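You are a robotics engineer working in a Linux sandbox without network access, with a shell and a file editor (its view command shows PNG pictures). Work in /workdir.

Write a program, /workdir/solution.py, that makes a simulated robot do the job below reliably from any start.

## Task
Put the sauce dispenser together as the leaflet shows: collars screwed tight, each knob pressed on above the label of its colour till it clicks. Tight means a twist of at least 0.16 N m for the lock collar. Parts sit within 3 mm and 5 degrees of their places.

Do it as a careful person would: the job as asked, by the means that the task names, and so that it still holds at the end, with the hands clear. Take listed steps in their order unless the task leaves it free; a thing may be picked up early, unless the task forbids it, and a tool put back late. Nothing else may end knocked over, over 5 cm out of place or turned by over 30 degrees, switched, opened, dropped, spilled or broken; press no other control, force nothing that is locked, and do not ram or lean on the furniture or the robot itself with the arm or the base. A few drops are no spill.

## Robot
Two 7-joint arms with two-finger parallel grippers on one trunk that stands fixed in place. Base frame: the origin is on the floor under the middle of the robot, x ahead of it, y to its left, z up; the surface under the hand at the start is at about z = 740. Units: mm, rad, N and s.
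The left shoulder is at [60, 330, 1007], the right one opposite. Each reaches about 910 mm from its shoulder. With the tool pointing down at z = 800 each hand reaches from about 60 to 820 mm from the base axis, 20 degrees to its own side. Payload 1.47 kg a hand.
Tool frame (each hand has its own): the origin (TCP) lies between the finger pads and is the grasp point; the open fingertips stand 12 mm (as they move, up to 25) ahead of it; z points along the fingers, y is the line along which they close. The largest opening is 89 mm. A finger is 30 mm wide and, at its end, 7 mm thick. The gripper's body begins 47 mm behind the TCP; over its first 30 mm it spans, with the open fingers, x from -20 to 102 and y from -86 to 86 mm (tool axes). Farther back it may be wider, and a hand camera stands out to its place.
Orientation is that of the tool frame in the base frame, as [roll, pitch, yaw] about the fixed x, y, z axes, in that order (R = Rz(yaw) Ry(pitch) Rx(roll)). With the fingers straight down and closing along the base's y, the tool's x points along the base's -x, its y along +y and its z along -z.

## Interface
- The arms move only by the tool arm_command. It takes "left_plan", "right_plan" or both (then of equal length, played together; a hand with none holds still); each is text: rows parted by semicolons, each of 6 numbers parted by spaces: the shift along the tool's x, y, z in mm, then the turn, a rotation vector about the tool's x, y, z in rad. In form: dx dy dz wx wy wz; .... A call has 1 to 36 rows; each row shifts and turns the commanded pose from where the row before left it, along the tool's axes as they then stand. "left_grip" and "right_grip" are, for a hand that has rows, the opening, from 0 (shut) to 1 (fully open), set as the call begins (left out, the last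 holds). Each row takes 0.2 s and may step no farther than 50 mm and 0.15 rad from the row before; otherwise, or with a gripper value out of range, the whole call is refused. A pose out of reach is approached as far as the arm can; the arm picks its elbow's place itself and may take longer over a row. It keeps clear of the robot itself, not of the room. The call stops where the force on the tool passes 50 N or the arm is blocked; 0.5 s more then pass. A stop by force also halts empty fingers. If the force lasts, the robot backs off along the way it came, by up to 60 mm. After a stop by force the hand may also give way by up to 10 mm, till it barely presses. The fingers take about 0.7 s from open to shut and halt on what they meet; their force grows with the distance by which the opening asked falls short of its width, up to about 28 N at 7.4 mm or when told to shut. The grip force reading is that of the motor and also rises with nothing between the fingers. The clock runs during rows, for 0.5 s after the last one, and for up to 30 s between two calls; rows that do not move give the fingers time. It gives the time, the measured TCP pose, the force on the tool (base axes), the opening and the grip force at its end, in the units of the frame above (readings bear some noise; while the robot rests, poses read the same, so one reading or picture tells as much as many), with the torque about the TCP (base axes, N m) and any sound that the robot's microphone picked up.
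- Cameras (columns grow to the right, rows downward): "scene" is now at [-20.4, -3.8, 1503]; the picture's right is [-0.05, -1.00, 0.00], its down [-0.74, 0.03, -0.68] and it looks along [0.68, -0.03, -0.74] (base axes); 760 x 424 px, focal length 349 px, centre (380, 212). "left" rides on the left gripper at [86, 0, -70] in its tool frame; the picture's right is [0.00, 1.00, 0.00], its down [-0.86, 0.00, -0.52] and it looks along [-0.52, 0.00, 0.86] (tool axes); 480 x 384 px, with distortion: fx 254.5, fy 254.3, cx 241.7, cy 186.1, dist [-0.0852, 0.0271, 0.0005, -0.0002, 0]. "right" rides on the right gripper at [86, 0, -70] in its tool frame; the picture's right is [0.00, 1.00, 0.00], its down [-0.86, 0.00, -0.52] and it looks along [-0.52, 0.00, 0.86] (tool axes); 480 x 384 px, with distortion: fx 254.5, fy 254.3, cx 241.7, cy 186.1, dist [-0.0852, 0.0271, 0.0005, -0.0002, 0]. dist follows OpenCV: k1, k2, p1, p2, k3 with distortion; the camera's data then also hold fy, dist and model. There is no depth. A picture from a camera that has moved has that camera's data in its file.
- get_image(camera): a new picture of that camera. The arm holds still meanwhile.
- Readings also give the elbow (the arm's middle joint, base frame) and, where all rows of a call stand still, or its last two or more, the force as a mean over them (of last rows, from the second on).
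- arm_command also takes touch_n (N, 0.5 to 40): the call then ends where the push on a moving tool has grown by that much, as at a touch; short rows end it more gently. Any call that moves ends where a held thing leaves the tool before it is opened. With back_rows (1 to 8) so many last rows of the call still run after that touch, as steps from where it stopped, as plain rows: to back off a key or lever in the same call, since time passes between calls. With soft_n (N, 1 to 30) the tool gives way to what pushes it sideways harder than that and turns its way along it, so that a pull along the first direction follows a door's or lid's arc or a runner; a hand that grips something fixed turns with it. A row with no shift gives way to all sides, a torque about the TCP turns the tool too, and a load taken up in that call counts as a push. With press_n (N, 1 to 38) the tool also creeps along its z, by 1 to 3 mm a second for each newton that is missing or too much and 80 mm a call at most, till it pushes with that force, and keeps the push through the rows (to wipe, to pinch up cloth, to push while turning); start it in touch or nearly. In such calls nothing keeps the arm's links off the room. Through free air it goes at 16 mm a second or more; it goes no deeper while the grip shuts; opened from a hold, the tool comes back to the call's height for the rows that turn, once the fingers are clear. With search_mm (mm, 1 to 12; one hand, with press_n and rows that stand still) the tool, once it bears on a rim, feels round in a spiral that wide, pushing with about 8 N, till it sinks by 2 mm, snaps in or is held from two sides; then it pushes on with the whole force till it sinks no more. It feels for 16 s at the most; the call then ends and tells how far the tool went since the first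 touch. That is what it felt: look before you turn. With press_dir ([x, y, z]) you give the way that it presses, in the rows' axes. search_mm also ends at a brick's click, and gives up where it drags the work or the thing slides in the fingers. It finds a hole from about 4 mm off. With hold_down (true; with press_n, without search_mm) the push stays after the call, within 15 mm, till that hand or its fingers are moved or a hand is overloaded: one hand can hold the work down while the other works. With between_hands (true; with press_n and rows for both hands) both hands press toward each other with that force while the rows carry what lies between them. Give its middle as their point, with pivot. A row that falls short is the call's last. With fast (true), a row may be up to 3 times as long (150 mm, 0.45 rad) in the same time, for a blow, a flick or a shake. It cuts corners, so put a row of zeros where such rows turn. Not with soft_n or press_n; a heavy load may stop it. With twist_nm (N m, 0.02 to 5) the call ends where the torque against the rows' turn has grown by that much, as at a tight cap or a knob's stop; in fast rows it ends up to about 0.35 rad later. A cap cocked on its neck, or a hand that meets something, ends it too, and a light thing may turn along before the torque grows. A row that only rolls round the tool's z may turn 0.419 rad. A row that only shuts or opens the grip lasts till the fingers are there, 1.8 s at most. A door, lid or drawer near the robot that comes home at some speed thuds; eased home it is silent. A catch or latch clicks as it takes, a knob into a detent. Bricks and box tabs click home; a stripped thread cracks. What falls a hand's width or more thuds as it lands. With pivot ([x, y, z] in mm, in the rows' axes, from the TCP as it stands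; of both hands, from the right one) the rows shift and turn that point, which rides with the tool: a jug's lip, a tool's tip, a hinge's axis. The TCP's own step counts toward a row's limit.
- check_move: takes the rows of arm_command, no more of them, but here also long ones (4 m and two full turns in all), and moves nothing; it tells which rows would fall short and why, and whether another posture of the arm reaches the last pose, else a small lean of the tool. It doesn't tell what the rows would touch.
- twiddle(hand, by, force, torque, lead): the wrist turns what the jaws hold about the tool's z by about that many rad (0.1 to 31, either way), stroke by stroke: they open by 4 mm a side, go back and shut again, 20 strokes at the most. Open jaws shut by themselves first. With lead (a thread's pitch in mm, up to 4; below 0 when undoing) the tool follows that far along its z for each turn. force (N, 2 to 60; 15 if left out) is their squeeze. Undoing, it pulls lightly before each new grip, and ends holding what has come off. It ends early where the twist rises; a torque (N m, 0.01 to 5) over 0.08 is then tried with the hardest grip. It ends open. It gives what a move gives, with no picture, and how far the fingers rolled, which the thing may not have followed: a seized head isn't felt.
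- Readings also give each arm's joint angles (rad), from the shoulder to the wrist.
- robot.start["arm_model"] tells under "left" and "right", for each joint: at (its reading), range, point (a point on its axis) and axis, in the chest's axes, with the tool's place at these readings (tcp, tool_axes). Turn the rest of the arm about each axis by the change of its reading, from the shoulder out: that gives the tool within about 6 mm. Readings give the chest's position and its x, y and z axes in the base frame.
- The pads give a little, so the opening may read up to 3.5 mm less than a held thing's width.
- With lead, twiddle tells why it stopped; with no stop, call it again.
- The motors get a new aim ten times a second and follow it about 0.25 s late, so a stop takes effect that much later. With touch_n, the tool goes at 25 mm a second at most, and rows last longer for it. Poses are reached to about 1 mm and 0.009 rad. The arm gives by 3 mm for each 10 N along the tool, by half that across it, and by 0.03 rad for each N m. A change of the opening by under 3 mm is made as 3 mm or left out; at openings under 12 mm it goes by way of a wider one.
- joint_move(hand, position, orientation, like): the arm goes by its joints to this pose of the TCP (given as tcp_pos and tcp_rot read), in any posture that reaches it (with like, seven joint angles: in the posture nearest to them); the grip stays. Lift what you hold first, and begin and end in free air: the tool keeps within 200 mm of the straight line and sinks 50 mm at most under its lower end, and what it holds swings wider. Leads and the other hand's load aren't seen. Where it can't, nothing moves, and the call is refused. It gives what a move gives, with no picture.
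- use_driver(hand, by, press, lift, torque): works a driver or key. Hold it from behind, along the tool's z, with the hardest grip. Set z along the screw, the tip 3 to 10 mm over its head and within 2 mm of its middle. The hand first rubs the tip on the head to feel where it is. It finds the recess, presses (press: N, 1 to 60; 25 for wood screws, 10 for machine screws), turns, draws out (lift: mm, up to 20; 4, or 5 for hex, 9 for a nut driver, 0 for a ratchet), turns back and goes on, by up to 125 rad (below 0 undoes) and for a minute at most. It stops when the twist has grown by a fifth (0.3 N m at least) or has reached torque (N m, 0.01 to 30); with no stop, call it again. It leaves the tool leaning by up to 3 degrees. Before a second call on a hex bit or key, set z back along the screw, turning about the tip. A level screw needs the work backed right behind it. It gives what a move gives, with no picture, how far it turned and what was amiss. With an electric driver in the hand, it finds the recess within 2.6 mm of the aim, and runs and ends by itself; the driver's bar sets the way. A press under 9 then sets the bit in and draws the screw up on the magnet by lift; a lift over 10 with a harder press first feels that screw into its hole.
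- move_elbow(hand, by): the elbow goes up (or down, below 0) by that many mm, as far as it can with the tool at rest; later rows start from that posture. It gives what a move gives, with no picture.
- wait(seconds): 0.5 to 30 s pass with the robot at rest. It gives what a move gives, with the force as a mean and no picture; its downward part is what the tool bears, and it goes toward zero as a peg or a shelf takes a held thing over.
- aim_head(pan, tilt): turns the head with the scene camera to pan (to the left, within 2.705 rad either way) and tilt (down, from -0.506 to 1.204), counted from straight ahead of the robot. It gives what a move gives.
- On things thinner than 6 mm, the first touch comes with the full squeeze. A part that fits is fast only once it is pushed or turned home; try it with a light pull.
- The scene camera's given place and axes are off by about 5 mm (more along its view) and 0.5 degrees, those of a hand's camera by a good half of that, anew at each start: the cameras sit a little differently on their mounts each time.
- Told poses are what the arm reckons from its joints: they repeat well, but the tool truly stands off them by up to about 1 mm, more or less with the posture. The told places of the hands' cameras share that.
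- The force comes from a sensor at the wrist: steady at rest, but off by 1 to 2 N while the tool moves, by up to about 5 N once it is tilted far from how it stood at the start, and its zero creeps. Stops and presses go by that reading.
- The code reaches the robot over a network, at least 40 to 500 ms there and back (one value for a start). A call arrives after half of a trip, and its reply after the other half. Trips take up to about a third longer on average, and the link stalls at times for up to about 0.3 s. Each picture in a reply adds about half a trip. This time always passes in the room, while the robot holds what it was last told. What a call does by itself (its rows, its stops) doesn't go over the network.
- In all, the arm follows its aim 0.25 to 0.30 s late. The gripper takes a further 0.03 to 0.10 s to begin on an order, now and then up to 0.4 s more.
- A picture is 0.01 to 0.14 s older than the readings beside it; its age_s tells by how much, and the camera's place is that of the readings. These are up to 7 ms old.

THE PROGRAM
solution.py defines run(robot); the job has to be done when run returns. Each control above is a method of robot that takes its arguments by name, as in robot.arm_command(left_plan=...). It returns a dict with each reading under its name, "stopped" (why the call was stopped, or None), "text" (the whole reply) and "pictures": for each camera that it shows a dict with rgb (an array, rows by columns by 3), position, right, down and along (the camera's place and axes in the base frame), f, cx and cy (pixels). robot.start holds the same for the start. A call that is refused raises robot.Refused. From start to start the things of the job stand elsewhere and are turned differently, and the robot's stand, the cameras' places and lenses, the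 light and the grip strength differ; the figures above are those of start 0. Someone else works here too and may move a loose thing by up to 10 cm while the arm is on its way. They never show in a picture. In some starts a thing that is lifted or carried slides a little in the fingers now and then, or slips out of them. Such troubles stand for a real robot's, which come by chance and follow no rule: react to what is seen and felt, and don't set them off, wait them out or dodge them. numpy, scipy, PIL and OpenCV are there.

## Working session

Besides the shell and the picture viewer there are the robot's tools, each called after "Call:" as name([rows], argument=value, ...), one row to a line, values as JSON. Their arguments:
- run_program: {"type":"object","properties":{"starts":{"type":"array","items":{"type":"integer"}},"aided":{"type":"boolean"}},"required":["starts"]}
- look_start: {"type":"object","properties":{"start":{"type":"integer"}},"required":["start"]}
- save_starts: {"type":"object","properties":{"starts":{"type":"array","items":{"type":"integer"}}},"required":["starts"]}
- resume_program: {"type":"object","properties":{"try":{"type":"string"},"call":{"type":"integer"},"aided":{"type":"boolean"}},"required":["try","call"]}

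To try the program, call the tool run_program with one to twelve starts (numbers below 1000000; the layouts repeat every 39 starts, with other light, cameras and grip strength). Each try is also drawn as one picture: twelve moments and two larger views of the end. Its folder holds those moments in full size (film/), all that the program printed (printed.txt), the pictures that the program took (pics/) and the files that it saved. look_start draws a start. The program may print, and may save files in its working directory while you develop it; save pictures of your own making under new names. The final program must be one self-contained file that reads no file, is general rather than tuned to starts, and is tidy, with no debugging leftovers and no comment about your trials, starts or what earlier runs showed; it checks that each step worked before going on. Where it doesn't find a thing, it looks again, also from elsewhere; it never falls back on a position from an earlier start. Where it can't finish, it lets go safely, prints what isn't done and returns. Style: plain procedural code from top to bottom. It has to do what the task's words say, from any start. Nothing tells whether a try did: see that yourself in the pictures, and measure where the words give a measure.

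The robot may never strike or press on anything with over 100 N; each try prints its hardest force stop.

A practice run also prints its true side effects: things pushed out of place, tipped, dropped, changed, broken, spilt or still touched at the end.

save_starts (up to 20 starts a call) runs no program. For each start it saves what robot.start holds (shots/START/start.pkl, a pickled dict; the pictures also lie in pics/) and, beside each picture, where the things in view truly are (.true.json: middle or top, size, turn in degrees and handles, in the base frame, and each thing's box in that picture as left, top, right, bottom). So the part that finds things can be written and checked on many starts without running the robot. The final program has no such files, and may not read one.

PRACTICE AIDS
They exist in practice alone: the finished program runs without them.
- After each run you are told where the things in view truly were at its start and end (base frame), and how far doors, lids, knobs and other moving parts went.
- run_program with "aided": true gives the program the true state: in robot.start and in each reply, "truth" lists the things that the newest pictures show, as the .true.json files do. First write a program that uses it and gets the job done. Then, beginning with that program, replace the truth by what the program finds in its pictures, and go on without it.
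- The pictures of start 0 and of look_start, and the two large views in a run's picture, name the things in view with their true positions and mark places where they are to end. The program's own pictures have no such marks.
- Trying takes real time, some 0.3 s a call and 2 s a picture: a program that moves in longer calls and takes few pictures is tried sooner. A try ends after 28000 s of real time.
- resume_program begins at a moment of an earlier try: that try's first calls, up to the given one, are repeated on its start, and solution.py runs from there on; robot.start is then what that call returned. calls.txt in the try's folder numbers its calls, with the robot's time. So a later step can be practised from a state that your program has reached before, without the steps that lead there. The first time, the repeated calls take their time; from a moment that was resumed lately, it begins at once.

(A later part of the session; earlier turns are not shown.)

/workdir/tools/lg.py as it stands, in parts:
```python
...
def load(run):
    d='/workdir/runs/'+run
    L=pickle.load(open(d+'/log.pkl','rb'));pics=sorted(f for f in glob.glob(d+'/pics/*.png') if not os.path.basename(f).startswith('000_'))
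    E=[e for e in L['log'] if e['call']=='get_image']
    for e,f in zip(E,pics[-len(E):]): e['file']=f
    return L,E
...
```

Call:
run_program(starts=[200,201,202,203,204,205,206,207,208,209,210,211], aided=false)

```text
start 200: the program ran to its end; ended at 948 s after 530 calls; force stops 0; side effects: none; picture: runs/030_start200/film.png
truly, at the start (base frame, mm): sauce dispenser middle [671.0, -81.0, 784.0], turned -13.0 degrees; spout lid middle [718.0, 195.0, 777.0], turned -92.0 degrees; pump barrel middle [763.0, 80.0, 799.0], turned -92.0 degrees; valve ball middle [481.0, 251.0, 748.0], turned -28.0 degrees; pump spring middle [645.0, 96.0, 764.0], turned 50.0 degrees; pump plunger middle [688.0, 83.0, 791.0], turned -92.0 degrees; spout lid middle [711.0, -378.0, 777.0], turned -90.0 degrees; pump barrel middle [760.0, -265.0, 799.0], turned -90.0 degrees; valve ball middle [519.0, -347.0, 748.0], turned 17.0 degrees; pump spring middle [513.0, -272.0, 760.0], turned -154.0 degrees; pump plunger middle [596.0, -244.0, 791.0], turned 11.0 degrees; lock collar middle [547.0, 355.0, 748.0], turned -64.0 degrees; red pump knob middle [489.0, 200.0, 751.0], turned -175.0 degrees; lock collar middle [610.0, -350.0, 752.0], turned -90.0 degrees; yellow pump knob middle [580.0, -410.0, 755.0], turned -90.0 degrees
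truly, at the end (base frame, mm): sauce dispenser middle [624.0, -99.0, 784.0], turned -13.0 degrees; spout lid middle [562.0, -100.0, 854.0], turned -14.0 degrees; pump barrel middle [567.0, -85.0, 812.0], turned -104.0 degrees; pump plunger middle [567.0, -86.0, 874.0], turned -107.0 degrees; spout lid middle [679.0, -126.0, 854.0], turned -15.0 degrees; pump barrel middle [683.0, -113.0, 812.0], turned -15.0 degrees; pump plunger middle [683.0, -113.0, 874.0], turned 27.0 degrees; lock collar middle [567.0, -85.0, 864.0], turned 22.0 degrees; red pump knob middle [567.0, -86.0, 924.0], turned 158.0 degrees; lock collar middle [683.0, -113.0, 864.0], turned 83.0 degrees; yellow pump knob middle [683.0, -113.0, 924.0], turned 165.0 degrees; red napkin middle [623.0, -595.0, 765.0], its own corners [[570.0, -503.0, 746.0], [570.0, -648.0, 747.0], [650.0, -687.0, 789.0], [684.0, -507.0, 746.0]], 35% lying open; cane basket middle [595.0, -578.0, 760.0], turned -90.0 degrees; teal t-shirt middle [757.0, 409.0, 788.0], its own corners (two of the hem, then the upper outer ends) [[766.0, 315.0, 748.0], [739.0, 419.0, 746.0], [886.0, 328.0, 756.0], [698.0, 340.0, 745.0]], the middle of its top edge [790.0, 519.0, 749.0], 12% lying open; second pump tray middle [670.0, -335.0, 753.0], turned -90.0 degrees; laundry basket middle [780.0, 417.0, 782.0], turned -90.0 degrees
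yellow pump: the lid slipped out of the fingers
The dispenser is assembled.
done 14 of 14, 530 calls, sim 948 s, real 2139 s

start 201: the program ran to its end; ended at 787 s after 479 calls; force stops 0; side effects: none; picture: runs/030_start201/film.png
truly, at the start (base frame, mm): sauce dispenser middle [672.0, 9.0, 784.0], turned -10.0 degrees; spout lid middle [711.0, 318.0, 777.0], turned -90.0 degrees; pump barrel middle [760.0, 205.0, 799.0], turned -90.0 degrees; valve ball middle [544.0, 292.0, 752.0], turned -37.0 degrees; pump spring middle [595.0, 220.0, 764.0], turned -72.0 degrees; pump plunger middle [692.0, 149.0, 787.0], turned 19.0 degrees; spout lid middle [711.0, -278.0, 777.0], turned -90.0 degrees; pump barrel middle [760.0, -165.0, 799.0], turned -90.0 degrees; valve ball middle [517.0, -239.0, 748.0], turned -143.0 degrees; pump spring middle [594.0, -161.0, 764.0], turned 73.0 degrees; pump plunger middle [692.0, -110.0, 787.0], turned 101.0 degrees; lock collar middle [487.0, 247.0, 748.0], turned 19.0 degrees; red pump knob middle [465.0, 318.0, 751.0], turned 176.0 degrees; lock collar middle [610.0, -250.0, 752.0], turned -90.0 degrees; yellow pump knob middle [511.0, -322.0, 751.0], turned -9.0 degrees; second pump tray middle [670.0, -235.0, 753.0], turned -90.0 degrees
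truly, at the end (base frame, mm): sauce dispenser middle [566.0, 18.0, 784.0], turned -10.0 degrees; spout lid middle [504.0, 14.0, 854.0], turned -11.0 degrees; pump barrel middle [507.0, 27.0, 812.0], turned -11.0 degrees; pump plunger middle [508.0, 27.0, 874.0], turned 6.0 degrees; spout lid middle [622.0, -6.0, 854.0], turned -11.0 degrees; pump barrel middle [626.0, 8.0, 812.0], turned -11.0 degrees; pump plunger middle [626.0, 8.0, 874.0], turned 105.0 degrees; lock collar middle [507.0, 27.0, 864.0], turned -104.0 degrees; red pump knob middle [508.0, 27.0, 924.0], turned 152.0 degrees; lock collar middle [626.0, 8.0, 864.0], turned 104.0 degrees; yellow pump knob middle [626.0, 8.0, 924.0], turned 27.0 degrees; red napkin middle [623.0, -495.0, 765.0], its own corners [[570.0, -403.0, 746.0], [570.0, -548.0, 747.0], [650.0, -587.0, 789.0], [684.0, -407.0, 746.0]], 35% lying open; cane basket middle [595.0, -478.0, 760.0], turned -90.0 degrees; teal t-shirt middle [758.0, 509.0, 788.0], its own corners (two of the hem, then the upper outer ends) [[766.0, 415.0, 748.0], [739.0, 519.0, 746.0], [887.0, 428.0, 756.0], [698.0, 440.0, 745.0]], the middle of its top edge [790.0, 619.0, 749.0], 12% lying open; laundry basket middle [780.0, 517.0, 782.0], turned -90.0 degrees; first pump tray middle [670.0, 275.0, 753.0], turned -90.0 degrees
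red pump: the barrel slipped out of the fingers
The dispenser is assembled.
done 14 of 14, 479 calls, sim 787 s, real 1816 s

start 202: the program ran to its end; ended at 891 s after 507 calls; force stops 0; side effects: none; picture: runs/030_start202/film.png
truly, at the start (base frame, mm): sauce dispenser middle [562.0, -29.0, 784.0], turned 145.0 degrees; spout lid middle [661.0, 268.0, 777.0], turned -90.0 degrees; pump barrel middle [710.0, 155.0, 799.0], turned -90.0 degrees; valve ball middle [470.0, 354.0, 748.0], turned 92.0 degrees; pump spring middle [576.0, 163.0, 764.0], turned 106.0 degrees; pump plunger middle [635.0, 155.0, 791.0], turned -90.0 degrees; spout lid middle [661.0, -328.0, 777.0], turned -90.0 degrees; pump barrel middle [710.0, -215.0, 799.0], turned -90.0 degrees; valve ball middle [462.0, -340.0, 748.0], turned 111.0 degrees; pump spring middle [565.0, -210.0, 764.0], turned -90.0 degrees; pump plunger middle [500.0, -191.0, 791.0], turned -75.0 degrees; lock collar middle [534.0, 376.0, 748.0], turned -1.0 degrees; red pump knob middle [399.0, 367.0, 751.0], turned 129.0 degrees; lock collar middle [516.0, -257.0, 752.0], turned 5.0 degrees; yellow pump knob middle [530.0, -360.0, 755.0], turned -90.0 degrees; first pump tray middle [620.0, 225.0, 753.0], turned -90.0 degrees
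truly, at the end (base frame, mm): sauce dispenser middle [538.0, -32.0, 784.0], turned 144.0 degrees; spout lid middle [596.0, -56.0, 854.0], turned 144.0 degrees; pump barrel middle [589.0, -66.0, 812.0], turned -36.0 degrees; pump plunger middle [590.0, -67.0, 874.0], turned -113.0 degrees; spout lid middle [498.0, 15.0, 854.0], turned 143.0 degrees; pump barrel middle [490.0, 4.0, 812.0], turned -127.0 degrees; pump plunger middle [491.0, 4.0, 874.0], turned -52.0 degrees; lock collar middle [589.0, -66.0, 864.0], turned -84.0 degrees; red pump knob middle [590.0, -67.0, 924.0], turned 92.0 degrees; lock collar middle [490.0, 4.0, 864.0], turned 66.0 degrees; yellow pump knob middle [491.0, 4.0, 924.0], turned -140.0 degrees; teal t-shirt middle [708.0, 459.0, 788.0], its own corners (two of the hem, then the upper outer ends) [[716.0, 365.0, 748.0], [689.0, 469.0, 746.0], [837.0, 378.0, 756.0], [648.0, 390.0, 745.0]], the middle of its top edge [740.0, 569.0, 749.0], 12% lying open; red napkin middle [573.0, -545.0, 765.0], its own corners [[520.0, -453.0, 746.0], [520.0, -598.0, 747.0], [600.0, -637.0, 789.0], [634.0, -457.0, 746.0]], 35% lying open; cane basket middle [545.0, -528.0, 760.0], turned -90.0 degrees; laundry basket middle [730.0, 467.0, 782.0], turned -90.0 degrees; second pump tray middle [620.0, -285.0, 753.0], turned -90.0 degrees
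red pump: the spring is not where it was
The dispenser is assembled.
done 14 of 14, 507 calls, sim 891 s, real 1996 s

start 203: the program ran to its end; ended at 774 s after 475 calls; force stops 0; side effects: none; picture: runs/030_start203/film.png
truly, at the start (base frame, mm): sauce dispenser middle [640.0, 67.0, 784.0], turned 11.0 degrees; spout lid middle [761.0, 368.0, 777.0], turned -90.0 degrees; pump barrel middle [810.0, 255.0, 799.0], turned -90.0 degrees; valve ball middle [596.0, 480.0, 748.0], turned 58.0 degrees; pump spring middle [599.0, 256.0, 764.0], turned 119.0 degrees; pump plunger middle [668.0, 232.0, 791.0], turned -155.0 degrees; spout lid middle [761.0, -228.0, 777.0], turned -90.0 degrees; pump barrel middle [769.0, -125.0, 799.0], turned 14.0 degrees; valve ball middle [593.0, -214.0, 752.0], turned -78.0 degrees; pump spring middle [632.0, -138.0, 764.0], turned -29.0 degrees; pump plunger middle [566.0, -97.0, 787.0], turned 12.0 degrees; lock collar middle [533.0, 432.0, 748.0], turned -88.0 degrees; red pump knob middle [546.0, 345.0, 751.0], turned 59.0 degrees; lock collar middle [660.0, -200.0, 752.0], turned -90.0 degrees; yellow pump knob middle [545.0, -166.0, 751.0], turned -112.0 degrees; first pump tray middle [720.0, 325.0, 753.0], turned -90.0 degrees
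truly, at the end (base frame, mm): sauce dispenser middle [550.0, 22.0, 784.0], turned 12.0 degrees; spout lid middle [494.0, -4.0, 854.0], turned 10.0 degrees; pump barrel middle [492.0, 10.0, 812.0], turned -80.0 degrees; pump plunger middle [492.0, 10.0, 874.0], turned 170.0 degrees; spout lid middle [612.0, 21.0, 854.0], turned 10.0 degrees; pump barrel middle [609.0, 35.0, 812.0], turned 100.0 degrees; pump plunger middle [610.0, 35.0, 874.0], turned 37.0 degrees; lock collar middle [492.0, 10.0, 864.0], turned 5.0 degrees; red pump knob middle [492.0, 10.0, 924.0], turned 26.0 degrees; lock collar middle [609.0, 35.0, 864.0], turned 124.0 degrees; yellow pump knob middle [610.0, 35.0, 924.0], turned -84.0 degrees; red napkin middle [673.0, -445.0, 765.0], its own corners [[620.0, -353.0, 746.0], [620.0, -498.0, 747.0], [700.0, -537.0, 789.0], [734.0, -357.0, 746.0]], 35% lying open; cane basket middle [645.0, -428.0, 760.0], turned -90.0 degrees; teal t-shirt middle [807.0, 559.0, 788.0], its own corners (two of the hem, then the upper outer ends) [[816.0, 465.0, 748.0], [789.0, 569.0, 746.0], [936.0, 478.0, 756.0], [748.0, 490.0, 745.0]], the middle of its top edge [840.0, 669.0, 749.0], 12% lying open; first pump tray middle [720.0, 325.0, 753.0], turned -90.0 degrees; laundry basket middle [830.0, 567.0, 782.0], turned -90.0 degrees
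The dispenser is assembled.
done 14 of 14, 475 calls, sim 774 s, real 1648 s

start 204: the program ran to its end; ended at 792 s after 506 calls; force stops 0; side effects: none; picture: runs/030_start204/film.png
truly, at the start (base frame, mm): sauce dispenser middle [570.0, 21.0, 784.0], turned -93.0 degrees; spout lid middle [661.0, 318.0, 777.0], turned -90.0 degrees; pump barrel middle [509.0, 199.0, 799.0], turned -39.0 degrees; valve ball middle [449.0, 326.0, 748.0], turned 75.0 degrees; pump spring middle [565.0, 200.0, 764.0], turned -90.0 degrees; pump plunger middle [635.0, 205.0, 791.0], turned -90.0 degrees; spout lid middle [661.0, -278.0, 777.0], turned -90.0 degrees; pump barrel middle [674.0, -154.0, 799.0], turned 54.0 degrees; valve ball middle [439.0, -291.0, 748.0], turned -89.0 degrees; pump spring middle [468.0, -179.0, 760.0], turned -87.0 degrees; pump plunger middle [589.0, -158.0, 791.0], turned 77.0 degrees; lock collar middle [560.0, 290.0, 752.0], turned -90.0 degrees; red pump knob middle [458.0, 271.0, 751.0], turned -59.0 degrees; lock collar middle [560.0, -250.0, 752.0], turned -90.0 degrees; yellow pump knob middle [503.0, -321.0, 755.0], turned 54.0 degrees; first pump tray middle [620.0, 275.0, 753.0], turned -90.0 degrees
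truly, at the end (base frame, mm): sauce dispenser middle [570.0, 21.0, 784.0], turned -93.0 degrees; spout lid middle [559.0, 82.0, 854.0], turned -94.0 degrees; pump barrel middle [574.0, 82.0, 812.0], turned -4.0 degrees; pump plunger middle [574.0, 81.0, 874.0], turned -110.0 degrees; spout lid middle [553.0, -37.0, 854.0], turned -94.0 degrees; pump barrel middle [566.0, -38.0, 812.0], turned 86.0 degrees; pump plunger middle [566.0, -38.0, 874.0], turned 87.0 degrees; lock collar middle [574.0, 82.0, 864.0], turned 92.0 degrees; red pump knob middle [574.0, 81.0, 924.0], turned -95.0 degrees; lock collar middle [566.0, -38.0, 864.0], turned -73.0 degrees; yellow pump knob middle [566.0, -38.0, 924.0], turned 8.0 degrees; red napkin middle [573.0, -495.0, 765.0], its own corners [[520.0, -403.0, 746.0], [520.0, -548.0, 747.0], [600.0, -587.0, 789.0], [634.0, -407.0, 746.0]], 35% lying open; teal t-shirt middle [707.0, 509.0, 788.0], its own corners (two of the hem, then the upper outer ends) [[716.0, 415.0, 748.0], [689.0, 519.0, 746.0], [836.0, 428.0, 756.0], [648.0, 440.0, 745.0]], the middle of its top edge [740.0, 619.0, 749.0], 12% lying open; cane basket middle [545.0, -478.0, 760.0], turned -90.0 degrees; laundry basket middle [730.0, 517.0, 782.0], turned -90.0 degrees; first pump tray middle [620.0, 275.0, 753.0], turned -90.0 degrees
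yellow pump: the barrel slipped out of the fingers
The dispenser is assembled.
done 14 of 14, 506 calls, sim 792 s, real 1736 s

start 205: the program ran to its end; ended at 828 s after 591 calls; force stops 0; side effects: none; picture: runs/030_start205/film.png
truly, at the start (base frame, mm): sauce dispenser middle [605.0, -147.0, 784.0], turned 1.0 degrees; spout lid middle [711.0, 168.0, 777.0], turned -90.0 degrees; pump barrel middle [760.0, 55.0, 799.0], turned -90.0 degrees; valve ball middle [540.0, 223.0, 752.0], turned -103.0 degrees; pump spring middle [549.0, 34.0, 764.0], turned 172.0 degrees; pump plunger middle [685.0, 55.0, 791.0], turned -90.0 degrees; spout lid middle [711.0, -428.0, 777.0], turned -90.0 degrees; pump barrel middle [760.0, -315.0, 799.0], turned -90.0 degrees; valve ball middle [558.0, -396.0, 752.0], turned -18.0 degrees; pump spring middle [567.0, -291.0, 764.0], turned -122.0 degrees; pump plunger middle [705.0, -337.0, 791.0], turned -67.0 degrees; lock collar middle [610.0, 198.0, 752.0], turned -17.0 degrees; red pump knob middle [474.0, 185.0, 751.0], turned -1.0 degrees; lock collar middle [610.0, -400.0, 752.0], turned -90.0 degrees; yellow pump knob middle [488.0, -372.0, 751.0], turned 114.0 degrees
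truly, at the end (base frame, mm): sauce dispenser middle [605.0, -97.0, 784.0], turned 0.0 degrees; spout lid middle [545.0, -111.0, 854.0], turned -1.0 degrees; pump barrel middle [546.0, -97.0, 812.0], turned -91.0 degrees; pump plunger middle [546.0, -97.0, 874.0], turned -108.0 degrees; spout lid middle [664.0, -110.0, 854.0], turned -1.0 degrees; pump barrel middle [665.0, -96.0, 812.0], turned -1.0 degrees; pump plunger middle [665.0, -96.0, 874.0], turned -39.0 degrees; lock collar middle [546.0, -97.0, 864.0], turned 50.0 degrees; red pump knob middle [546.0, -97.0, 924.0], turned -18.0 degrees; lock collar middle [665.0, -96.0, 864.0], turned 100.0 degrees; yellow pump knob middle [665.0, -96.0, 924.0], turned 142.0 degrees; second pump tray middle [670.0, -385.0, 753.0], turned -90.0 degrees; teal t-shirt middle [758.0, 359.0, 788.0], its own corners (two of the hem, then the upper outer ends) [[766.0, 265.0, 748.0], [739.0, 369.0, 746.0], [887.0, 278.0, 756.0], [698.0, 290.0, 745.0]], the middle of its top edge [790.0, 469.0, 749.0], 12% lying open; red napkin middle [623.0, -645.0, 765.0], its own corners [[570.0, -553.0, 746.0], [570.0, -698.0, 747.0], [649.0, -737.0, 789.0], [684.0, -557.0, 746.0]], 35% lying open; cane basket middle [595.0, -628.0, 760.0], turned -90.0 degrees; laundry basket middle [780.0, 367.0, 782.0], turned -90.0 degrees
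red pump: the lid is not seen in its place
red pump: the ball is not where it was
The dispenser is assembled.
done 14 of 14, 591 calls, sim 828 s, real 1751 s

start 206: the program ran to its end; ended at 913 s after 517 calls; force stops 0; side effects: none; picture: runs/030_start206/film.png
truly, at the start (base frame, mm): sauce dispenser middle [635.0, -30.0, 784.0], turned -90.0 degrees; spout lid middle [711.0, 268.0, 777.0], turned -90.0 degrees; pump barrel middle [623.0, 135.0, 799.0], turned -134.0 degrees; valve ball middle [497.0, 319.0, 748.0], turned 2.0 degrees; pump spring middle [554.0, 148.0, 764.0], turned 140.0 degrees; pump plunger middle [685.0, 155.0, 791.0], turned -90.0 degrees; spout lid middle [711.0, -328.0, 777.0], turned -90.0 degrees; pump barrel middle [642.0, -195.0, 799.0], turned 153.0 degrees; valve ball middle [505.0, -325.0, 748.0], turned -104.0 degrees; pump spring middle [547.0, -207.0, 764.0], turned 110.0 degrees; pump plunger middle [707.0, -239.0, 791.0], turned -57.0 degrees; lock collar middle [502.0, 264.0, 748.0], turned 107.0 degrees; red pump knob middle [547.0, 361.0, 751.0], turned -42.0 degrees; lock collar middle [488.0, -375.0, 748.0], turned 156.0 degrees; yellow pump knob middle [490.0, -279.0, 751.0], turned 71.0 degrees; second pump tray middle [670.0, -285.0, 753.0], turned -90.0 degrees
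truly, at the end (base frame, mm): sauce dispenser middle [635.0, -30.0, 784.0], turned -90.0 degrees; spout lid middle [621.0, 30.0, 854.0], turned -91.0 degrees; pump barrel middle [635.0, 30.0, 812.0], turned -92.0 degrees; pump plunger middle [635.0, 29.0, 874.0], turned -108.0 degrees; spout lid middle [621.0, -90.0, 854.0], turned -91.0 degrees; pump barrel middle [636.0, -90.0, 812.0], turned 179.0 degrees; pump plunger middle [636.0, -89.0, 874.0], turned -42.0 degrees; lock collar middle [635.0, 30.0, 864.0], turned -168.0 degrees; red pump knob middle [635.0, 29.0, 924.0], turned 17.0 degrees; lock collar middle [636.0, -90.0, 864.0], turned -157.0 degrees; yellow pump knob middle [636.0, -89.0, 924.0], turned 86.0 degrees; red napkin middle [623.0, -545.0, 765.0], its own corners [[570.0, -453.0, 746.0], [570.0, -598.0, 747.0], [650.0, -637.0, 789.0], [684.0, -457.0, 746.0]], 35% lying open; cane basket middle [595.0, -528.0, 760.0], turned -90.0 degrees; teal t-shirt middle [758.0, 459.0, 788.0], its own corners (two of the hem, then the upper outer ends) [[766.0, 365.0, 748.0], [739.0, 469.0, 746.0], [887.0, 378.0, 756.0], [698.0, 390.0, 745.0]], the middle of its top edge [790.0, 569.0, 749.0], 12% lying open; laundry basket middle [780.0, 467.0, 782.0], turned -90.0 degrees; second pump tray middle [670.0, -285.0, 753.0], turned -90.0 degrees
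yellow pump: the barrel slipped out of the fingers
red pump: the plunger slipped out of the fingers
The dispenser is assembled.
done 14 of 14, 517 calls, sim 912 s, real 2075 s

start 207: the program ran to its end; ended at 967 s after 550 calls; force stops 0; side effects: none; picture: runs/030_start207/film.png
truly, at the start (base frame, mm): sauce dispenser middle [620.0, 22.0, 784.0], turned -17.0 degrees; spout lid middle [711.0, 318.0, 777.0], turned -90.0 degrees; pump barrel middle [760.0, 205.0, 799.0], turned -90.0 degrees; valve ball middle [569.0, 283.0, 752.0], turned -7.0 degrees; pump spring middle [705.0, 182.0, 764.0], turned 78.0 degrees; pump plunger middle [659.0, 186.0, 791.0], turned -33.0 degrees; spout lid middle [711.0, -278.0, 777.0], turned -90.0 degrees; pump barrel middle [760.0, -165.0, 799.0], turned -90.0 degrees; valve ball middle [546.0, -258.0, 752.0], turned -141.0 degrees; pump spring middle [550.0, -166.0, 764.0], turned 18.0 degrees; pump plunger middle [653.0, -173.0, 791.0], turned 1.0 degrees; lock collar middle [480.0, 288.0, 748.0], turned 68.0 degrees; red pump knob middle [489.0, 363.0, 751.0], turned 150.0 degrees; lock collar middle [490.0, -318.0, 748.0], turned 16.0 degrees; yellow pump knob middle [485.0, -249.0, 751.0], turned 19.0 degrees; first pump tray middle [670.0, 275.0, 753.0], turned -90.0 degrees
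truly, at the end (base frame, mm): sauce dispenser middle [579.0, 6.0, 784.0], turned -17.0 degrees; spout lid middle [517.0, 10.0, 854.0], turned -18.0 degrees; pump barrel middle [522.0, 23.0, 812.0], turned -108.0 degrees; pump plunger middle [522.0, 23.0, 874.0], turned -51.0 degrees; spout lid middle [632.0, -24.0, 854.0], turned -18.0 degrees; pump barrel middle [637.0, -10.0, 812.0], turned -18.0 degrees; pump plunger middle [637.0, -10.0, 874.0], turned 13.0 degrees; lock collar middle [522.0, 23.0, 864.0], turned 14.0 degrees; red pump knob middle [522.0, 23.0, 924.0], turned 117.0 degrees; lock collar middle [637.0, -10.0, 864.0], turned -157.0 degrees; yellow pump knob middle [637.0, -10.0, 924.0], turned 33.0 degrees; red napkin middle [623.0, -495.0, 765.0], its own corners [[570.0, -403.0, 746.0], [570.0, -548.0, 747.0], [650.0, -587.0, 789.0], [684.0, -407.0, 746.0]], 35% lying open; cane basket middle [595.0, -478.0, 760.0], turned -90.0 degrees; teal t-shirt middle [758.0, 509.0, 788.0], its own corners (two of the hem, then the upper outer ends) [[766.0, 415.0, 748.0], [739.0, 519.0, 746.0], [887.0, 428.0, 756.0], [698.0, 440.0, 745.0]], the middle of its top edge [790.0, 619.0, 749.0], 12% lying open; laundry basket middle [780.0, 517.0, 782.0], turned -90.0 degrees; first pump tray middle [670.0, 275.0, 753.0], turned -90.0 degrees
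red pump: the spring slipped out of the fingers
red pump: the spring is not where it was
The dispenser is assembled.
done 14 of 14, 550 calls, sim 967 s, real 1936 s

start 208: the program ran to its end; ended at 823 s after 538 calls; force stops 0; side effects: none; picture: runs/030_start208/film.png
truly, at the start (base frame, mm): sauce dispenser middle [568.0, -86.0, 784.0], turned -31.0 degrees; spout lid middle [711.0, 218.0, 777.0], turned -90.0 degrees; pump barrel middle [760.0, 105.0, 799.0], turned -90.0 degrees; valve ball middle [573.0, 243.0, 752.0], turned 110.0 degrees; pump spring middle [615.0, 100.0, 764.0], turned -90.0 degrees; pump plunger middle [685.0, 105.0, 791.0], turned -90.0 degrees; spout lid middle [711.0, -378.0, 777.0], turned -90.0 degrees; pump barrel middle [760.0, -265.0, 799.0], turned -90.0 degrees; valve ball middle [572.0, -405.0, 752.0], turned 46.0 degrees; pump spring middle [550.0, -249.0, 764.0], turned -76.0 degrees; pump plunger middle [685.0, -265.0, 791.0], turned -90.0 degrees; lock collar middle [610.0, 190.0, 752.0], turned -90.0 degrees; red pump knob middle [576.0, 337.0, 751.0], turned -171.0 degrees; lock collar middle [610.0, -350.0, 752.0], turned -90.0 degrees; yellow pump knob middle [512.0, -342.0, 751.0], turned -39.0 degrees; second pump tray middle [670.0, -335.0, 753.0], turned -90.0 degrees
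truly, at the end (base frame, mm): sauce dispenser middle [568.0, -86.0, 784.0], turned -31.0 degrees; spout lid middle [509.0, -67.0, 854.0], turned -32.0 degrees; pump barrel middle [517.0, -55.0, 812.0], turned -122.0 degrees; pump plunger middle [517.0, -55.0, 874.0], turned -108.0 degrees; spout lid middle [612.0, -129.0, 854.0], turned -32.0 degrees; pump barrel middle [620.0, -116.0, 812.0], turned -32.0 degrees; pump plunger middle [621.0, -115.0, 874.0], turned -126.0 degrees; lock collar middle [517.0, -55.0, 864.0], turned -72.0 degrees; red pump knob middle [517.0, -55.0, 924.0], turned -44.0 degrees; lock collar middle [620.0, -116.0, 864.0], turned -173.0 degrees; yellow pump knob middle [621.0, -115.0, 924.0], turned -10.0 degrees; red napkin middle [623.0, -595.0, 765.0], its own corners [[570.0, -503.0, 746.0], [570.0, -648.0, 747.0], [650.0, -687.0, 789.0], [684.0, -507.0, 746.0]], 35% lying open; cane basket middle [595.0, -578.0, 760.0], turned -90.0 degrees; teal t-shirt middle [758.0, 409.0, 788.0], its own corners (two of the hem, then the upper outer ends) [[766.0, 315.0, 748.0], [739.0, 419.0, 746.0], [887.0, 328.0, 756.0], [698.0, 340.0, 745.0]], the middle of its top edge [790.0, 519.0, 749.0], 12% lying open; second pump tray middle [670.0, -335.0, 753.0], turned -90.0 degrees; laundry basket middle [780.0, 417.0, 782.0], turned -90.0 degrees
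red pump: the lid is not where it was
yellow pump: the plunger slipped out of the fingers
The dispenser is assembled.
done 14 of 14, 538 calls, sim 823 s, real 1871 s

start 209: the program ran to its end; ended at 762 s after 494 calls; force stops 0; side effects: none; picture: runs/030_start209/film.png
truly, at the start (base frame, mm): sauce dispenser middle [583.0, -49.0, 784.0], turned 164.0 degrees; spout lid middle [661.0, 268.0, 777.0], turned -90.0 degrees; pump barrel middle [710.0, 155.0, 799.0], turned -90.0 degrees; valve ball middle [428.0, 270.0, 748.0], turned -152.0 degrees; pump spring middle [516.0, 102.0, 760.0], turned -36.0 degrees; pump plunger middle [599.0, 164.0, 791.0], turned -145.0 degrees; spout lid middle [661.0, -328.0, 777.0], turned -90.0 degrees; pump barrel middle [710.0, -215.0, 799.0], turned -90.0 degrees; valve ball middle [470.0, -329.0, 748.0], turned 60.0 degrees; pump spring middle [534.0, -213.0, 764.0], turned -41.0 degrees; pump plunger middle [592.0, -198.0, 791.0], turned 36.0 degrees; lock collar middle [534.0, 310.0, 752.0], turned -7.0 degrees; red pump knob middle [496.0, 412.0, 751.0], turned -19.0 degrees; lock collar middle [560.0, -300.0, 752.0], turned -90.0 degrees; yellow pump knob middle [460.0, -257.0, 751.0], turned 149.0 degrees; second pump tray middle [620.0, -285.0, 753.0], turned -90.0 degrees
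truly, at the end (base frame, mm): sauce dispenser middle [543.0, -35.0, 784.0], turned 163.0 degrees; spout lid middle [605.0, -39.0, 854.0], turned 162.0 degrees; pump barrel middle [602.0, -52.0, 812.0], turned -108.0 degrees; pump plunger middle [602.0, -52.0, 874.0], turned -88.0 degrees; spout lid middle [490.0, -4.0, 854.0], turned 162.0 degrees; pump barrel middle [485.0, -17.0, 812.0], turned -108.0 degrees; pump plunger middle [485.0, -17.0, 874.0], turned 62.0 degrees; lock collar middle [602.0, -52.0, 864.0], turned -62.0 degrees; red pump knob middle [602.0, -52.0, 924.0], turned -6.0 degrees; lock collar middle [485.0, -17.0, 864.0], turned -8.0 degrees; yellow pump knob middle [485.0, -17.0, 924.0], turned -166.0 degrees; teal t-shirt middle [708.0, 459.0, 788.0], its own corners (two of the hem, then the upper outer ends) [[716.0, 365.0, 748.0], [689.0, 469.0, 746.0], [837.0, 378.0, 756.0], [648.0, 390.0, 745.0]], the middle of its top edge [740.0, 569.0, 749.0], 12% lying open; red napkin middle [573.0, -545.0, 765.0], its own corners [[520.0, -453.0, 746.0], [520.0, -598.0, 747.0], [600.0, -637.0, 789.0], [634.0, -457.0, 746.0]], 35% lying open; cane basket middle [545.0, -528.0, 760.0], turned -90.0 degrees; laundry basket middle [730.0, 467.0, 782.0], turned -90.0 degrees; second pump tray middle [620.0, -285.0, 753.0], turned -90.0 degrees
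red pump: the barrel slipped out of the fingers
The dispenser is assembled.
done 14 of 14, 494 calls, sim 762 s, real 1676 s

start 210: the program ran to its end; ended at 653 s after 441 calls; force stops 0; side effects: none; picture: runs/030_start210/film.png
truly, at the start (base frame, mm): sauce dispenser middle [582.0, -64.0, 784.0], turned 12.0 degrees; spout lid middle [711.0, 218.0, 777.0], turned -90.0 degrees; pump barrel middle [566.0, 93.0, 799.0], turned 100.0 degrees; valve ball middle [453.0, 236.0, 748.0], turned 124.0 degrees; pump spring middle [700.0, 131.0, 764.0], turned -30.0 degrees; pump plunger middle [658.0, 132.0, 791.0], turned 178.0 degrees; spout lid middle [711.0, -378.0, 777.0], turned -90.0 degrees; pump barrel middle [760.0, -265.0, 799.0], turned -90.0 degrees; valve ball middle [588.0, -346.0, 752.0], turned -30.0 degrees; pump spring middle [580.0, -253.0, 764.0], turned 134.0 degrees; pump plunger middle [650.0, -251.0, 791.0], turned 47.0 degrees; lock collar middle [565.0, 341.0, 748.0], turned -108.0 degrees; red pump knob middle [553.0, 244.0, 755.0], turned 144.0 degrees; lock collar middle [491.0, -309.0, 748.0], turned -63.0 degrees; yellow pump knob middle [498.0, -387.0, 751.0], turned -45.0 degrees; second pump tray middle [670.0, -335.0, 753.0], turned -90.0 degrees
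truly, at the end (base frame, mm): sauce dispenser middle [582.0, -64.0, 784.0], turned 12.0 degrees; spout lid middle [526.0, -90.0, 854.0], turned 11.0 degrees; pump barrel middle [524.0, -75.0, 812.0], turned 100.0 degrees; pump plunger middle [524.0, -76.0, 874.0], turned 159.0 degrees; spout lid middle [643.0, -65.0, 854.0], turned 11.0 degrees; pump barrel middle [641.0, -51.0, 812.0], turned 11.0 degrees; pump plunger middle [641.0, -51.0, 874.0], turned 58.0 degrees; lock collar middle [524.0, -75.0, 864.0], turned -76.0 degrees; red pump knob middle [524.0, -76.0, 924.0], turned 95.0 degrees; lock collar middle [641.0, -51.0, 864.0], turned 166.0 degrees; yellow pump knob middle [641.0, -51.0, 924.0], turned -18.0 degrees; red napkin middle [623.0, -595.0, 765.0], its own corners [[570.0, -503.0, 746.0], [570.0, -648.0, 747.0], [650.0, -687.0, 789.0], [684.0, -507.0, 746.0]], 35% lying open; cane basket middle [595.0, -578.0, 760.0], turned -90.0 degrees; teal t-shirt middle [758.0, 409.0, 788.0], its own corners (two of the hem, then the upper outer ends) [[766.0, 315.0, 748.0], [739.0, 419.0, 746.0], [887.0, 328.0, 756.0], [698.0, 340.0, 745.0]], the middle of its top edge [790.0, 519.0, 749.0], 12% lying open; second pump tray middle [670.0, -335.0, 753.0], turned -90.0 degrees; laundry basket middle [780.0, 417.0, 782.0], turned -90.0 degrees
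The dispenser is assembled.
done 14 of 14, 441 calls, sim 653 s, real 1469 s

start 211: the program ran to its end; ended at 969 s after 523 calls; force stops 0; side effects: none; picture: runs/030_start211/film.png
truly, at the start (base frame, mm): sauce dispenser middle [544.0, -135.0, 784.0], turned 170.0 degrees; spout lid middle [665.0, 158.0, 777.0], turned -88.0 degrees; pump barrel middle [718.0, 47.0, 799.0], turned -88.0 degrees; valve ball middle [526.0, 300.0, 748.0], turned -52.0 degrees; pump spring middle [574.0, 37.0, 764.0], turned -88.0 degrees; pump plunger middle [512.0, 58.0, 791.0], turned 138.0 degrees; spout lid middle [670.0, -420.0, 777.0], turned -90.0 degrees; pump barrel middle [718.0, -307.0, 799.0], turned -90.0 degrees; valve ball middle [442.0, -366.0, 748.0], turned 26.0 degrees; pump spring middle [590.0, -326.0, 764.0], turned 101.0 degrees; pump plunger middle [643.0, -307.0, 791.0], turned -90.0 degrees; lock collar middle [566.0, 127.0, 752.0], turned -88.0 degrees; red pump knob middle [419.0, 182.0, 751.0], turned -27.0 degrees; lock collar middle [436.0, -448.0, 748.0], turned -70.0 degrees; yellow pump knob middle [512.0, -449.0, 755.0], turned 3.0 degrees; second pump tray middle [629.0, -377.0, 753.0], turned -90.0 degrees
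truly, at the end (base frame, mm): sauce dispenser middle [497.0, -95.0, 784.0], turned 169.0 degrees; spout lid middle [560.0, -93.0, 854.0], turned 169.0 degrees; pump barrel middle [557.0, -107.0, 812.0], turned 170.0 degrees; pump plunger middle [558.0, -107.0, 874.0], turned 110.0 degrees; spout lid middle [441.0, -70.0, 854.0], turned 168.0 degrees; pump barrel middle [439.0, -83.0, 812.0], turned -102.0 degrees; lock collar middle [557.0, -107.0, 864.0], turned -177.0 degrees; red pump knob middle [558.0, -107.0, 924.0], turned -40.0 degrees; lock collar middle [439.0, -83.0, 864.0], turned 29.0 degrees; yellow pump knob middle [439.0, -83.0, 924.0], turned -36.0 degrees; teal t-shirt middle [708.0, 359.0, 788.0], its own corners (two of the hem, then the upper outer ends) [[716.0, 265.0, 748.0], [689.0, 369.0, 746.0], [837.0, 278.0, 756.0], [648.0, 290.0, 745.0]], the middle of its top edge [740.0, 469.0, 749.0], 12% lying open; second pump tray middle [629.0, -377.0, 753.0], turned -90.0 degrees; red napkin middle [573.0, -645.0, 765.0], its own corners [[520.0, -553.0, 746.0], [520.0, -698.0, 747.0], [599.0, -737.0, 789.0], [634.0, -557.0, 746.0]], 35% lying open; cane basket middle [545.0, -628.0, 760.0], turned -90.0 degrees; laundry basket middle [730.0, 367.0, 782.0], turned -90.0 degrees
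yellow pump: the lid is not where it was
The dispenser is assembled.
done 14 of 14, 523 calls, sim 969 s, real 1951 s
```

```bash
cd /workdir; sed -n 1,45p runs/030_start205/log.txt | cut -c1-150; grep -n "ball" runs/030_start205/log.txt | cut -c1-150 | head -30
```

```text
  29.5 #20 FOUND True missing []
  50.5 #25   body q 0.88 
  50.5 #25 SLIDE [ 0 54  0]
  58.1 #28   feel free z 821.5 F [-0.2, 0.1, -0.2] T [-0.03, -0.03, 0.01] w 33.9
  71.4 #36   body q 0.89 
  78.8 #41   body q 0.85 
  78.8 #42 GRASP left ('left', 'lid') [667.66, 168.18, 794.31, 0.0, 0.0, 0.0] tw 0.26 open 29 cost 0
  82.8 #45   loose lid q 0.80 [726.0, 168.0, 776.2] 
  86.9 #47   feel free z 794.0 F [-0.2, 0.3, -0.1] T [-0.04, -0.03, 0.0] w 28.7
  96.1 #52   held lid q 0.70 
  97.8 #55   held lid q 0.70 
  97.8 #55   seated body q 0.85 [607.1, -96.8, 739.6] 
 103.0 #59   feel touched foot [547.0, -97.2, 828.1] F [-0.2, 0.3, -1.1] T [-0.09, -0.06, -0.04] w 11.9
 104.0 #61   held lid q 0.73 
 104.0 #61   seated body q 0.86 [607.1, -96.8, 739.7] 
 109.4 #66   feel touched foot [547.0, -95.7, 828.2] F [-0.1, 0.0, -0.8] T [0.08, -0.04, 0.04] w 11.9
 110.5 #68   held lid q 0.74 
 110.5 #68   seated body q 0.86 [607.1, -96.8, 739.8] 
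 115.9 #73   feel touched foot [547.4, -97.6, 828.9] F [0.2, 0.1, -1.5] T [-0.04, 0.04, 0.0] w 11.9
 117.0 #75   held lid q 0.75 
 117.0 #75   seated body q 0.86 [607.1, -96.7, 739.6] 
 122.4 #80   feel touched foot [547.7, -95.7, 828.5] F [0.3, 0.0, -1.3] T [-0.02, 0.01, -0.01] w 11.9
 123.4 #82   held lid q 0.73 
 123.4 #82   seated body q 0.86 [607.1, -96.8, 739.7] 
 127.5 #85   feel touched foot [547.2, -98.7, 828.6] F [0.0, 0.0, -1.2] T [-0.02, -0.05, 0.0] w 11.9
 128.5 #87   held lid q 0.74 
 128.5 #87   seated body q 0.86 [607.1, -96.9, 739.8] 
 131.6 #89   feel touched foot [546.7, -97.1, 828.7] F [0.0, 0.2, -1.1] T [-0.04, 0.0, 0.03] w 11.9
 132.6 #91   held lid q 0.73 
 132.6 #91   seated body q 0.86 [607.1, -96.8, 739.7] 
 137.0 #94   feel free foot [546.0, -94.4, 822.4] F [0.2, -1.0, 0.7] T [0.2, -0.02, -0.02] w 11.9
 138.4 #95   feel touched foot [545.9, -94.2, 822.1] F [-0.2, -0.2, -0.8] T [0.06, 0.08, 0.04] w 11.9
 147.8 #100   seen lid 1 q 0.76 [546.9, -93.3, 825.3] 
 149.4 #103   seen lid 2 q 0.76 [546.7, -93.6, 824.7] 
 149.4 #103   check_seat left lid False
 149.4 #103 TROUBLE in ('make_fast', 'left', 'lid') the lid is not seen in its place
 157.8 #108   seen lid 1 q 0.77 [546.9, -93.4, 825.4] 
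 159.3 #111   seen lid 2 q 0.75 [546.7, -93.6, 825.3] 
 159.3 #111   check_seat left lid False
 160.3 #114   body q 0.41 
 160.3 #115 GRASP left ('left', 'lid') [546.17, -151.27, 873.02, -1.57, -0.15, -0.01] tw -0.79 open 29 cost 8
 164.0 #118   loose lid q 0.79 [546.8, -96.4, 857.9] 
 168.1 #120   feel free z 873.2 F [-0.2, -0.1, 0.3] T [0.03, -0.02, 0.03] w 28.7
 172.2 #125   held lid q 0.77 
 173.6 #128   held lid q 0.77 
111: 340.6 #262 GRASP left ('left', 'ball') [455.89, -151.56, 768.32, -3.03, 0.02, -0.2] tw -2.14 open 33 cost 38
112: 352.3 #265   loose ball q 0.78 none
113: 360.0 #268   loose ball q 0.78 none
114: 360.0 #268 TROUBLE in ('measure_from_above',) the ball is not where it was
117: 406.1 #298   inspect ('left', 'ball') [692.0, -166.0, 840.0] False
118: 410.4 #301   loose ball q 0.53 [539.2, 224.6, 752.0] 
119: 410.4 #301   inspect ('left', 'ball') [538.0, 224.0, 752.0] True
120: 410.4 #301 SEARCHED ('left', 'ball') True [539.2, 224.6, 752.0] 
121: 410.4 #302 GRASP left ('left', 'ball') [539.17, 224.59, 774.46, -0.22, -0.0, 0.0] tw -0.00 open 33 cost 88
122: 416.2 #305   loose ball q 0.43 [540.5, 223.7, 751.9] 
124: 426.6 #312   held ball q 0.43 
128: 433.2 #319   bore ball 0.923
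129: 433.2 #319   bore ball 0.414
131: 433.2 #319   check_seat left ball True
132: 433.2 #319 DONE left ball
133: 438.2 #322 GRASP right ('right', 'ball') [562.99, -395.76, 770.95, 0.05, 0.0, 0.0] tw 0.18 open 33 cost 6
134: 441.0 #325   loose ball q 0.41 [557.2, -395.8, 751.9] 
136: 451.4 #332   held ball q 0.41 
140: 458.8 #339   bore ball 0.819
141: 458.8 #339   bore ball 0.290
143: 458.8 #339   check_seat right ball True
144: 458.8 #339 DONE right ball
```

View /workdir/runs/030_start211/film.png

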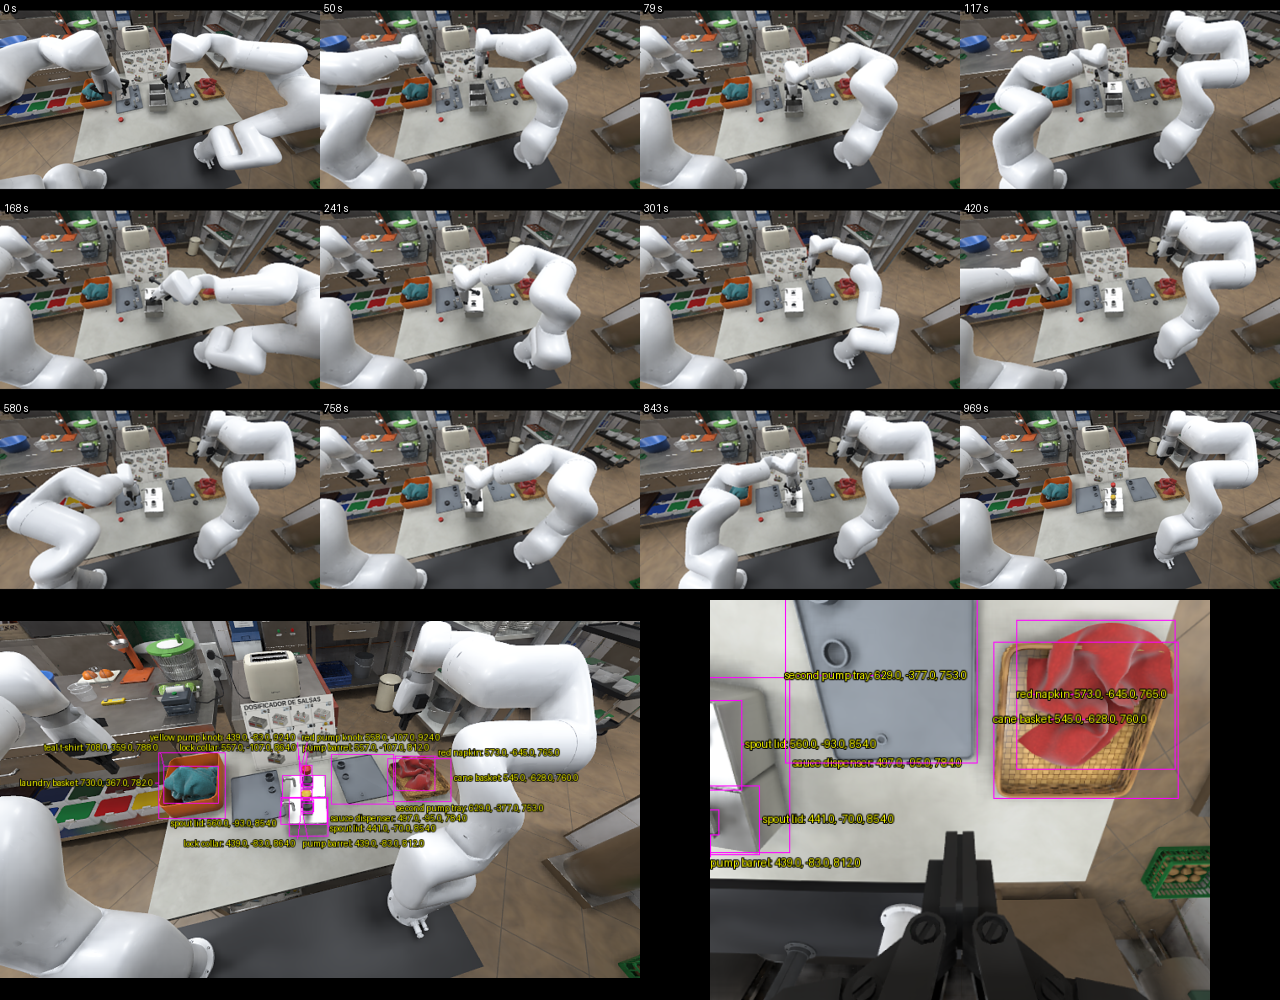

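```bash
cd /workdir; sed -n 45,75p runs/030_start205/log.txt | cut -c1-150; cat > /tmp/t4.py <<'E'
import glob,re,collections
res=collections.defaultdict(list)
import pickle
for d in sorted(glob.glob('/workdir/runs/0[23][089]_start*')):
    if int(d.split('/')[-1][:3])<28: continue
    L=pickle.load(open(d+'/log.pkl','rb'));c=collections.Counter()
    for e in L['log']:
        if e['call']=='get_image' and e['stage'] and e['stage'][-1][0]=='pass_gate': c[e['stage'][0][1:]]+=1
    for h in('left','right'):
        for k in('lid','barrel','spring','plunger','collar','knob'): res[k].append((c[h,k],d.split('/')[-1][4:]+h[0]))
for k,v in res.items(): print(k,sorted(collections.Counter(x[0] for x in v).items()),[x for x in v if x[0]>=4])
E
python3 /tmp/t4.py
```

```text
 173.6 #128   held lid q 0.77 
 173.6 #128   seated body q 0.49 [606.2, -96.9, 740.7] 
 179.5 #133   feel touched foot [546.3, -97.8, 827.9] F [0.3, 0.2, -1.6] T [-0.13, 0.03, 0.02] w 11.9
 180.5 #135   held lid q 0.75 
 180.5 #135   seated body q 0.46 [606.2, -96.5, 741.0] 
 186.1 #140   feel touched foot [546.2, -96.4, 827.7] F [-0.3, 0.4, -0.5] T [-0.11, -0.03, 0.03] w 11.9
 187.1 #142   held lid q 0.76 
 187.1 #142   seated body q 0.47 [606.2, -96.6, 741.2] 
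 190.3 #144   feel touched foot [546.1, -98.8, 828.1] F [-0.1, 0.1, -1.4] T [-0.08, -0.03, 0.01] w 11.9
 191.3 #146   held lid q 0.76 
 191.3 #146   seated body q 0.46 [606.2, -96.5, 741.2] 
 196.5 #150   feel free foot [546.3, -95.9, 821.3] F [0.1, -0.2, -2.2] T [-0.07, 0.02, 0.01] w 11.9
 202.8 #155   seen lid 1 q 0.75 [546.5, -95.4, 822.0] 
 204.3 #158   seen lid 2 q 0.78 [547.0, -95.8, 820.9] 
 204.3 #158   seated lid q 0.82 [547.1, -95.8, 820.6] 
 204.3 #158   check_seat left lid True
 204.3 #158 DONE left lid
 211.9 #163   body q 0.61 
 211.9 #164 GRASP right ('right', 'lid') [669.78, -427.66, 794.24, -0.0, 0.0, 0.2] tw 0.16 open 21 cost 14
 215.6 #167   loose lid q 0.79 [725.6, -428.2, 775.7] 
 221.2 #169   feel free z 793.3 F [-0.5, 0.1, 0.4] T [-0.02, -0.09, 0.01] w 21.3
 230.4 #174   held lid q 0.69 
 232.1 #177   held lid q 0.70 
 232.1 #177   seated body q 0.81 [604.3, -96.9, 739.2] 
 238.1 #182   feel free foot [663.2, -97.4, 821.6] F [-0.1, 0.3, -1.2] T [-0.1, -0.07, 0.02] w 11.9
 239.7 #183   feel touched foot [664.1, -97.3, 821.1] F [-0.4, 0.2, -1.2] T [-0.1, -0.06, 0.02] w 11.9
 247.3 #188   seen lid 1 q 0.77 [664.4, -98.1, 819.9] 
 250.4 #191   seen lid 2 q 0.78 [664.3, -98.0, 820.4] 
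 250.4 #191   seated lid q 0.81 [664.4, -97.9, 820.4] 
 250.4 #191   check_seat right lid True
 250.4 #191 DONE right lid
lid [(0, 53), (1, 10), (2, 4), (3, 1), (4, 1), (5, 1), (9, 1), (23, 1)] [(23, 'start115l'), (4, 'start125l'), (9, 'start205l'), (5, 'start211r')]
barrel [(0, 63), (1, 5), (2, 2), (5, 1), (98, 1)] [(98, 'start118r'), (5, 'start202r')]
spring [(0, 71), (1, 1)] []
plunger [(0, 71), (1, 1)] []
collar [(0, 72)] []
knob [(0, 71), (1, 1)] []
```

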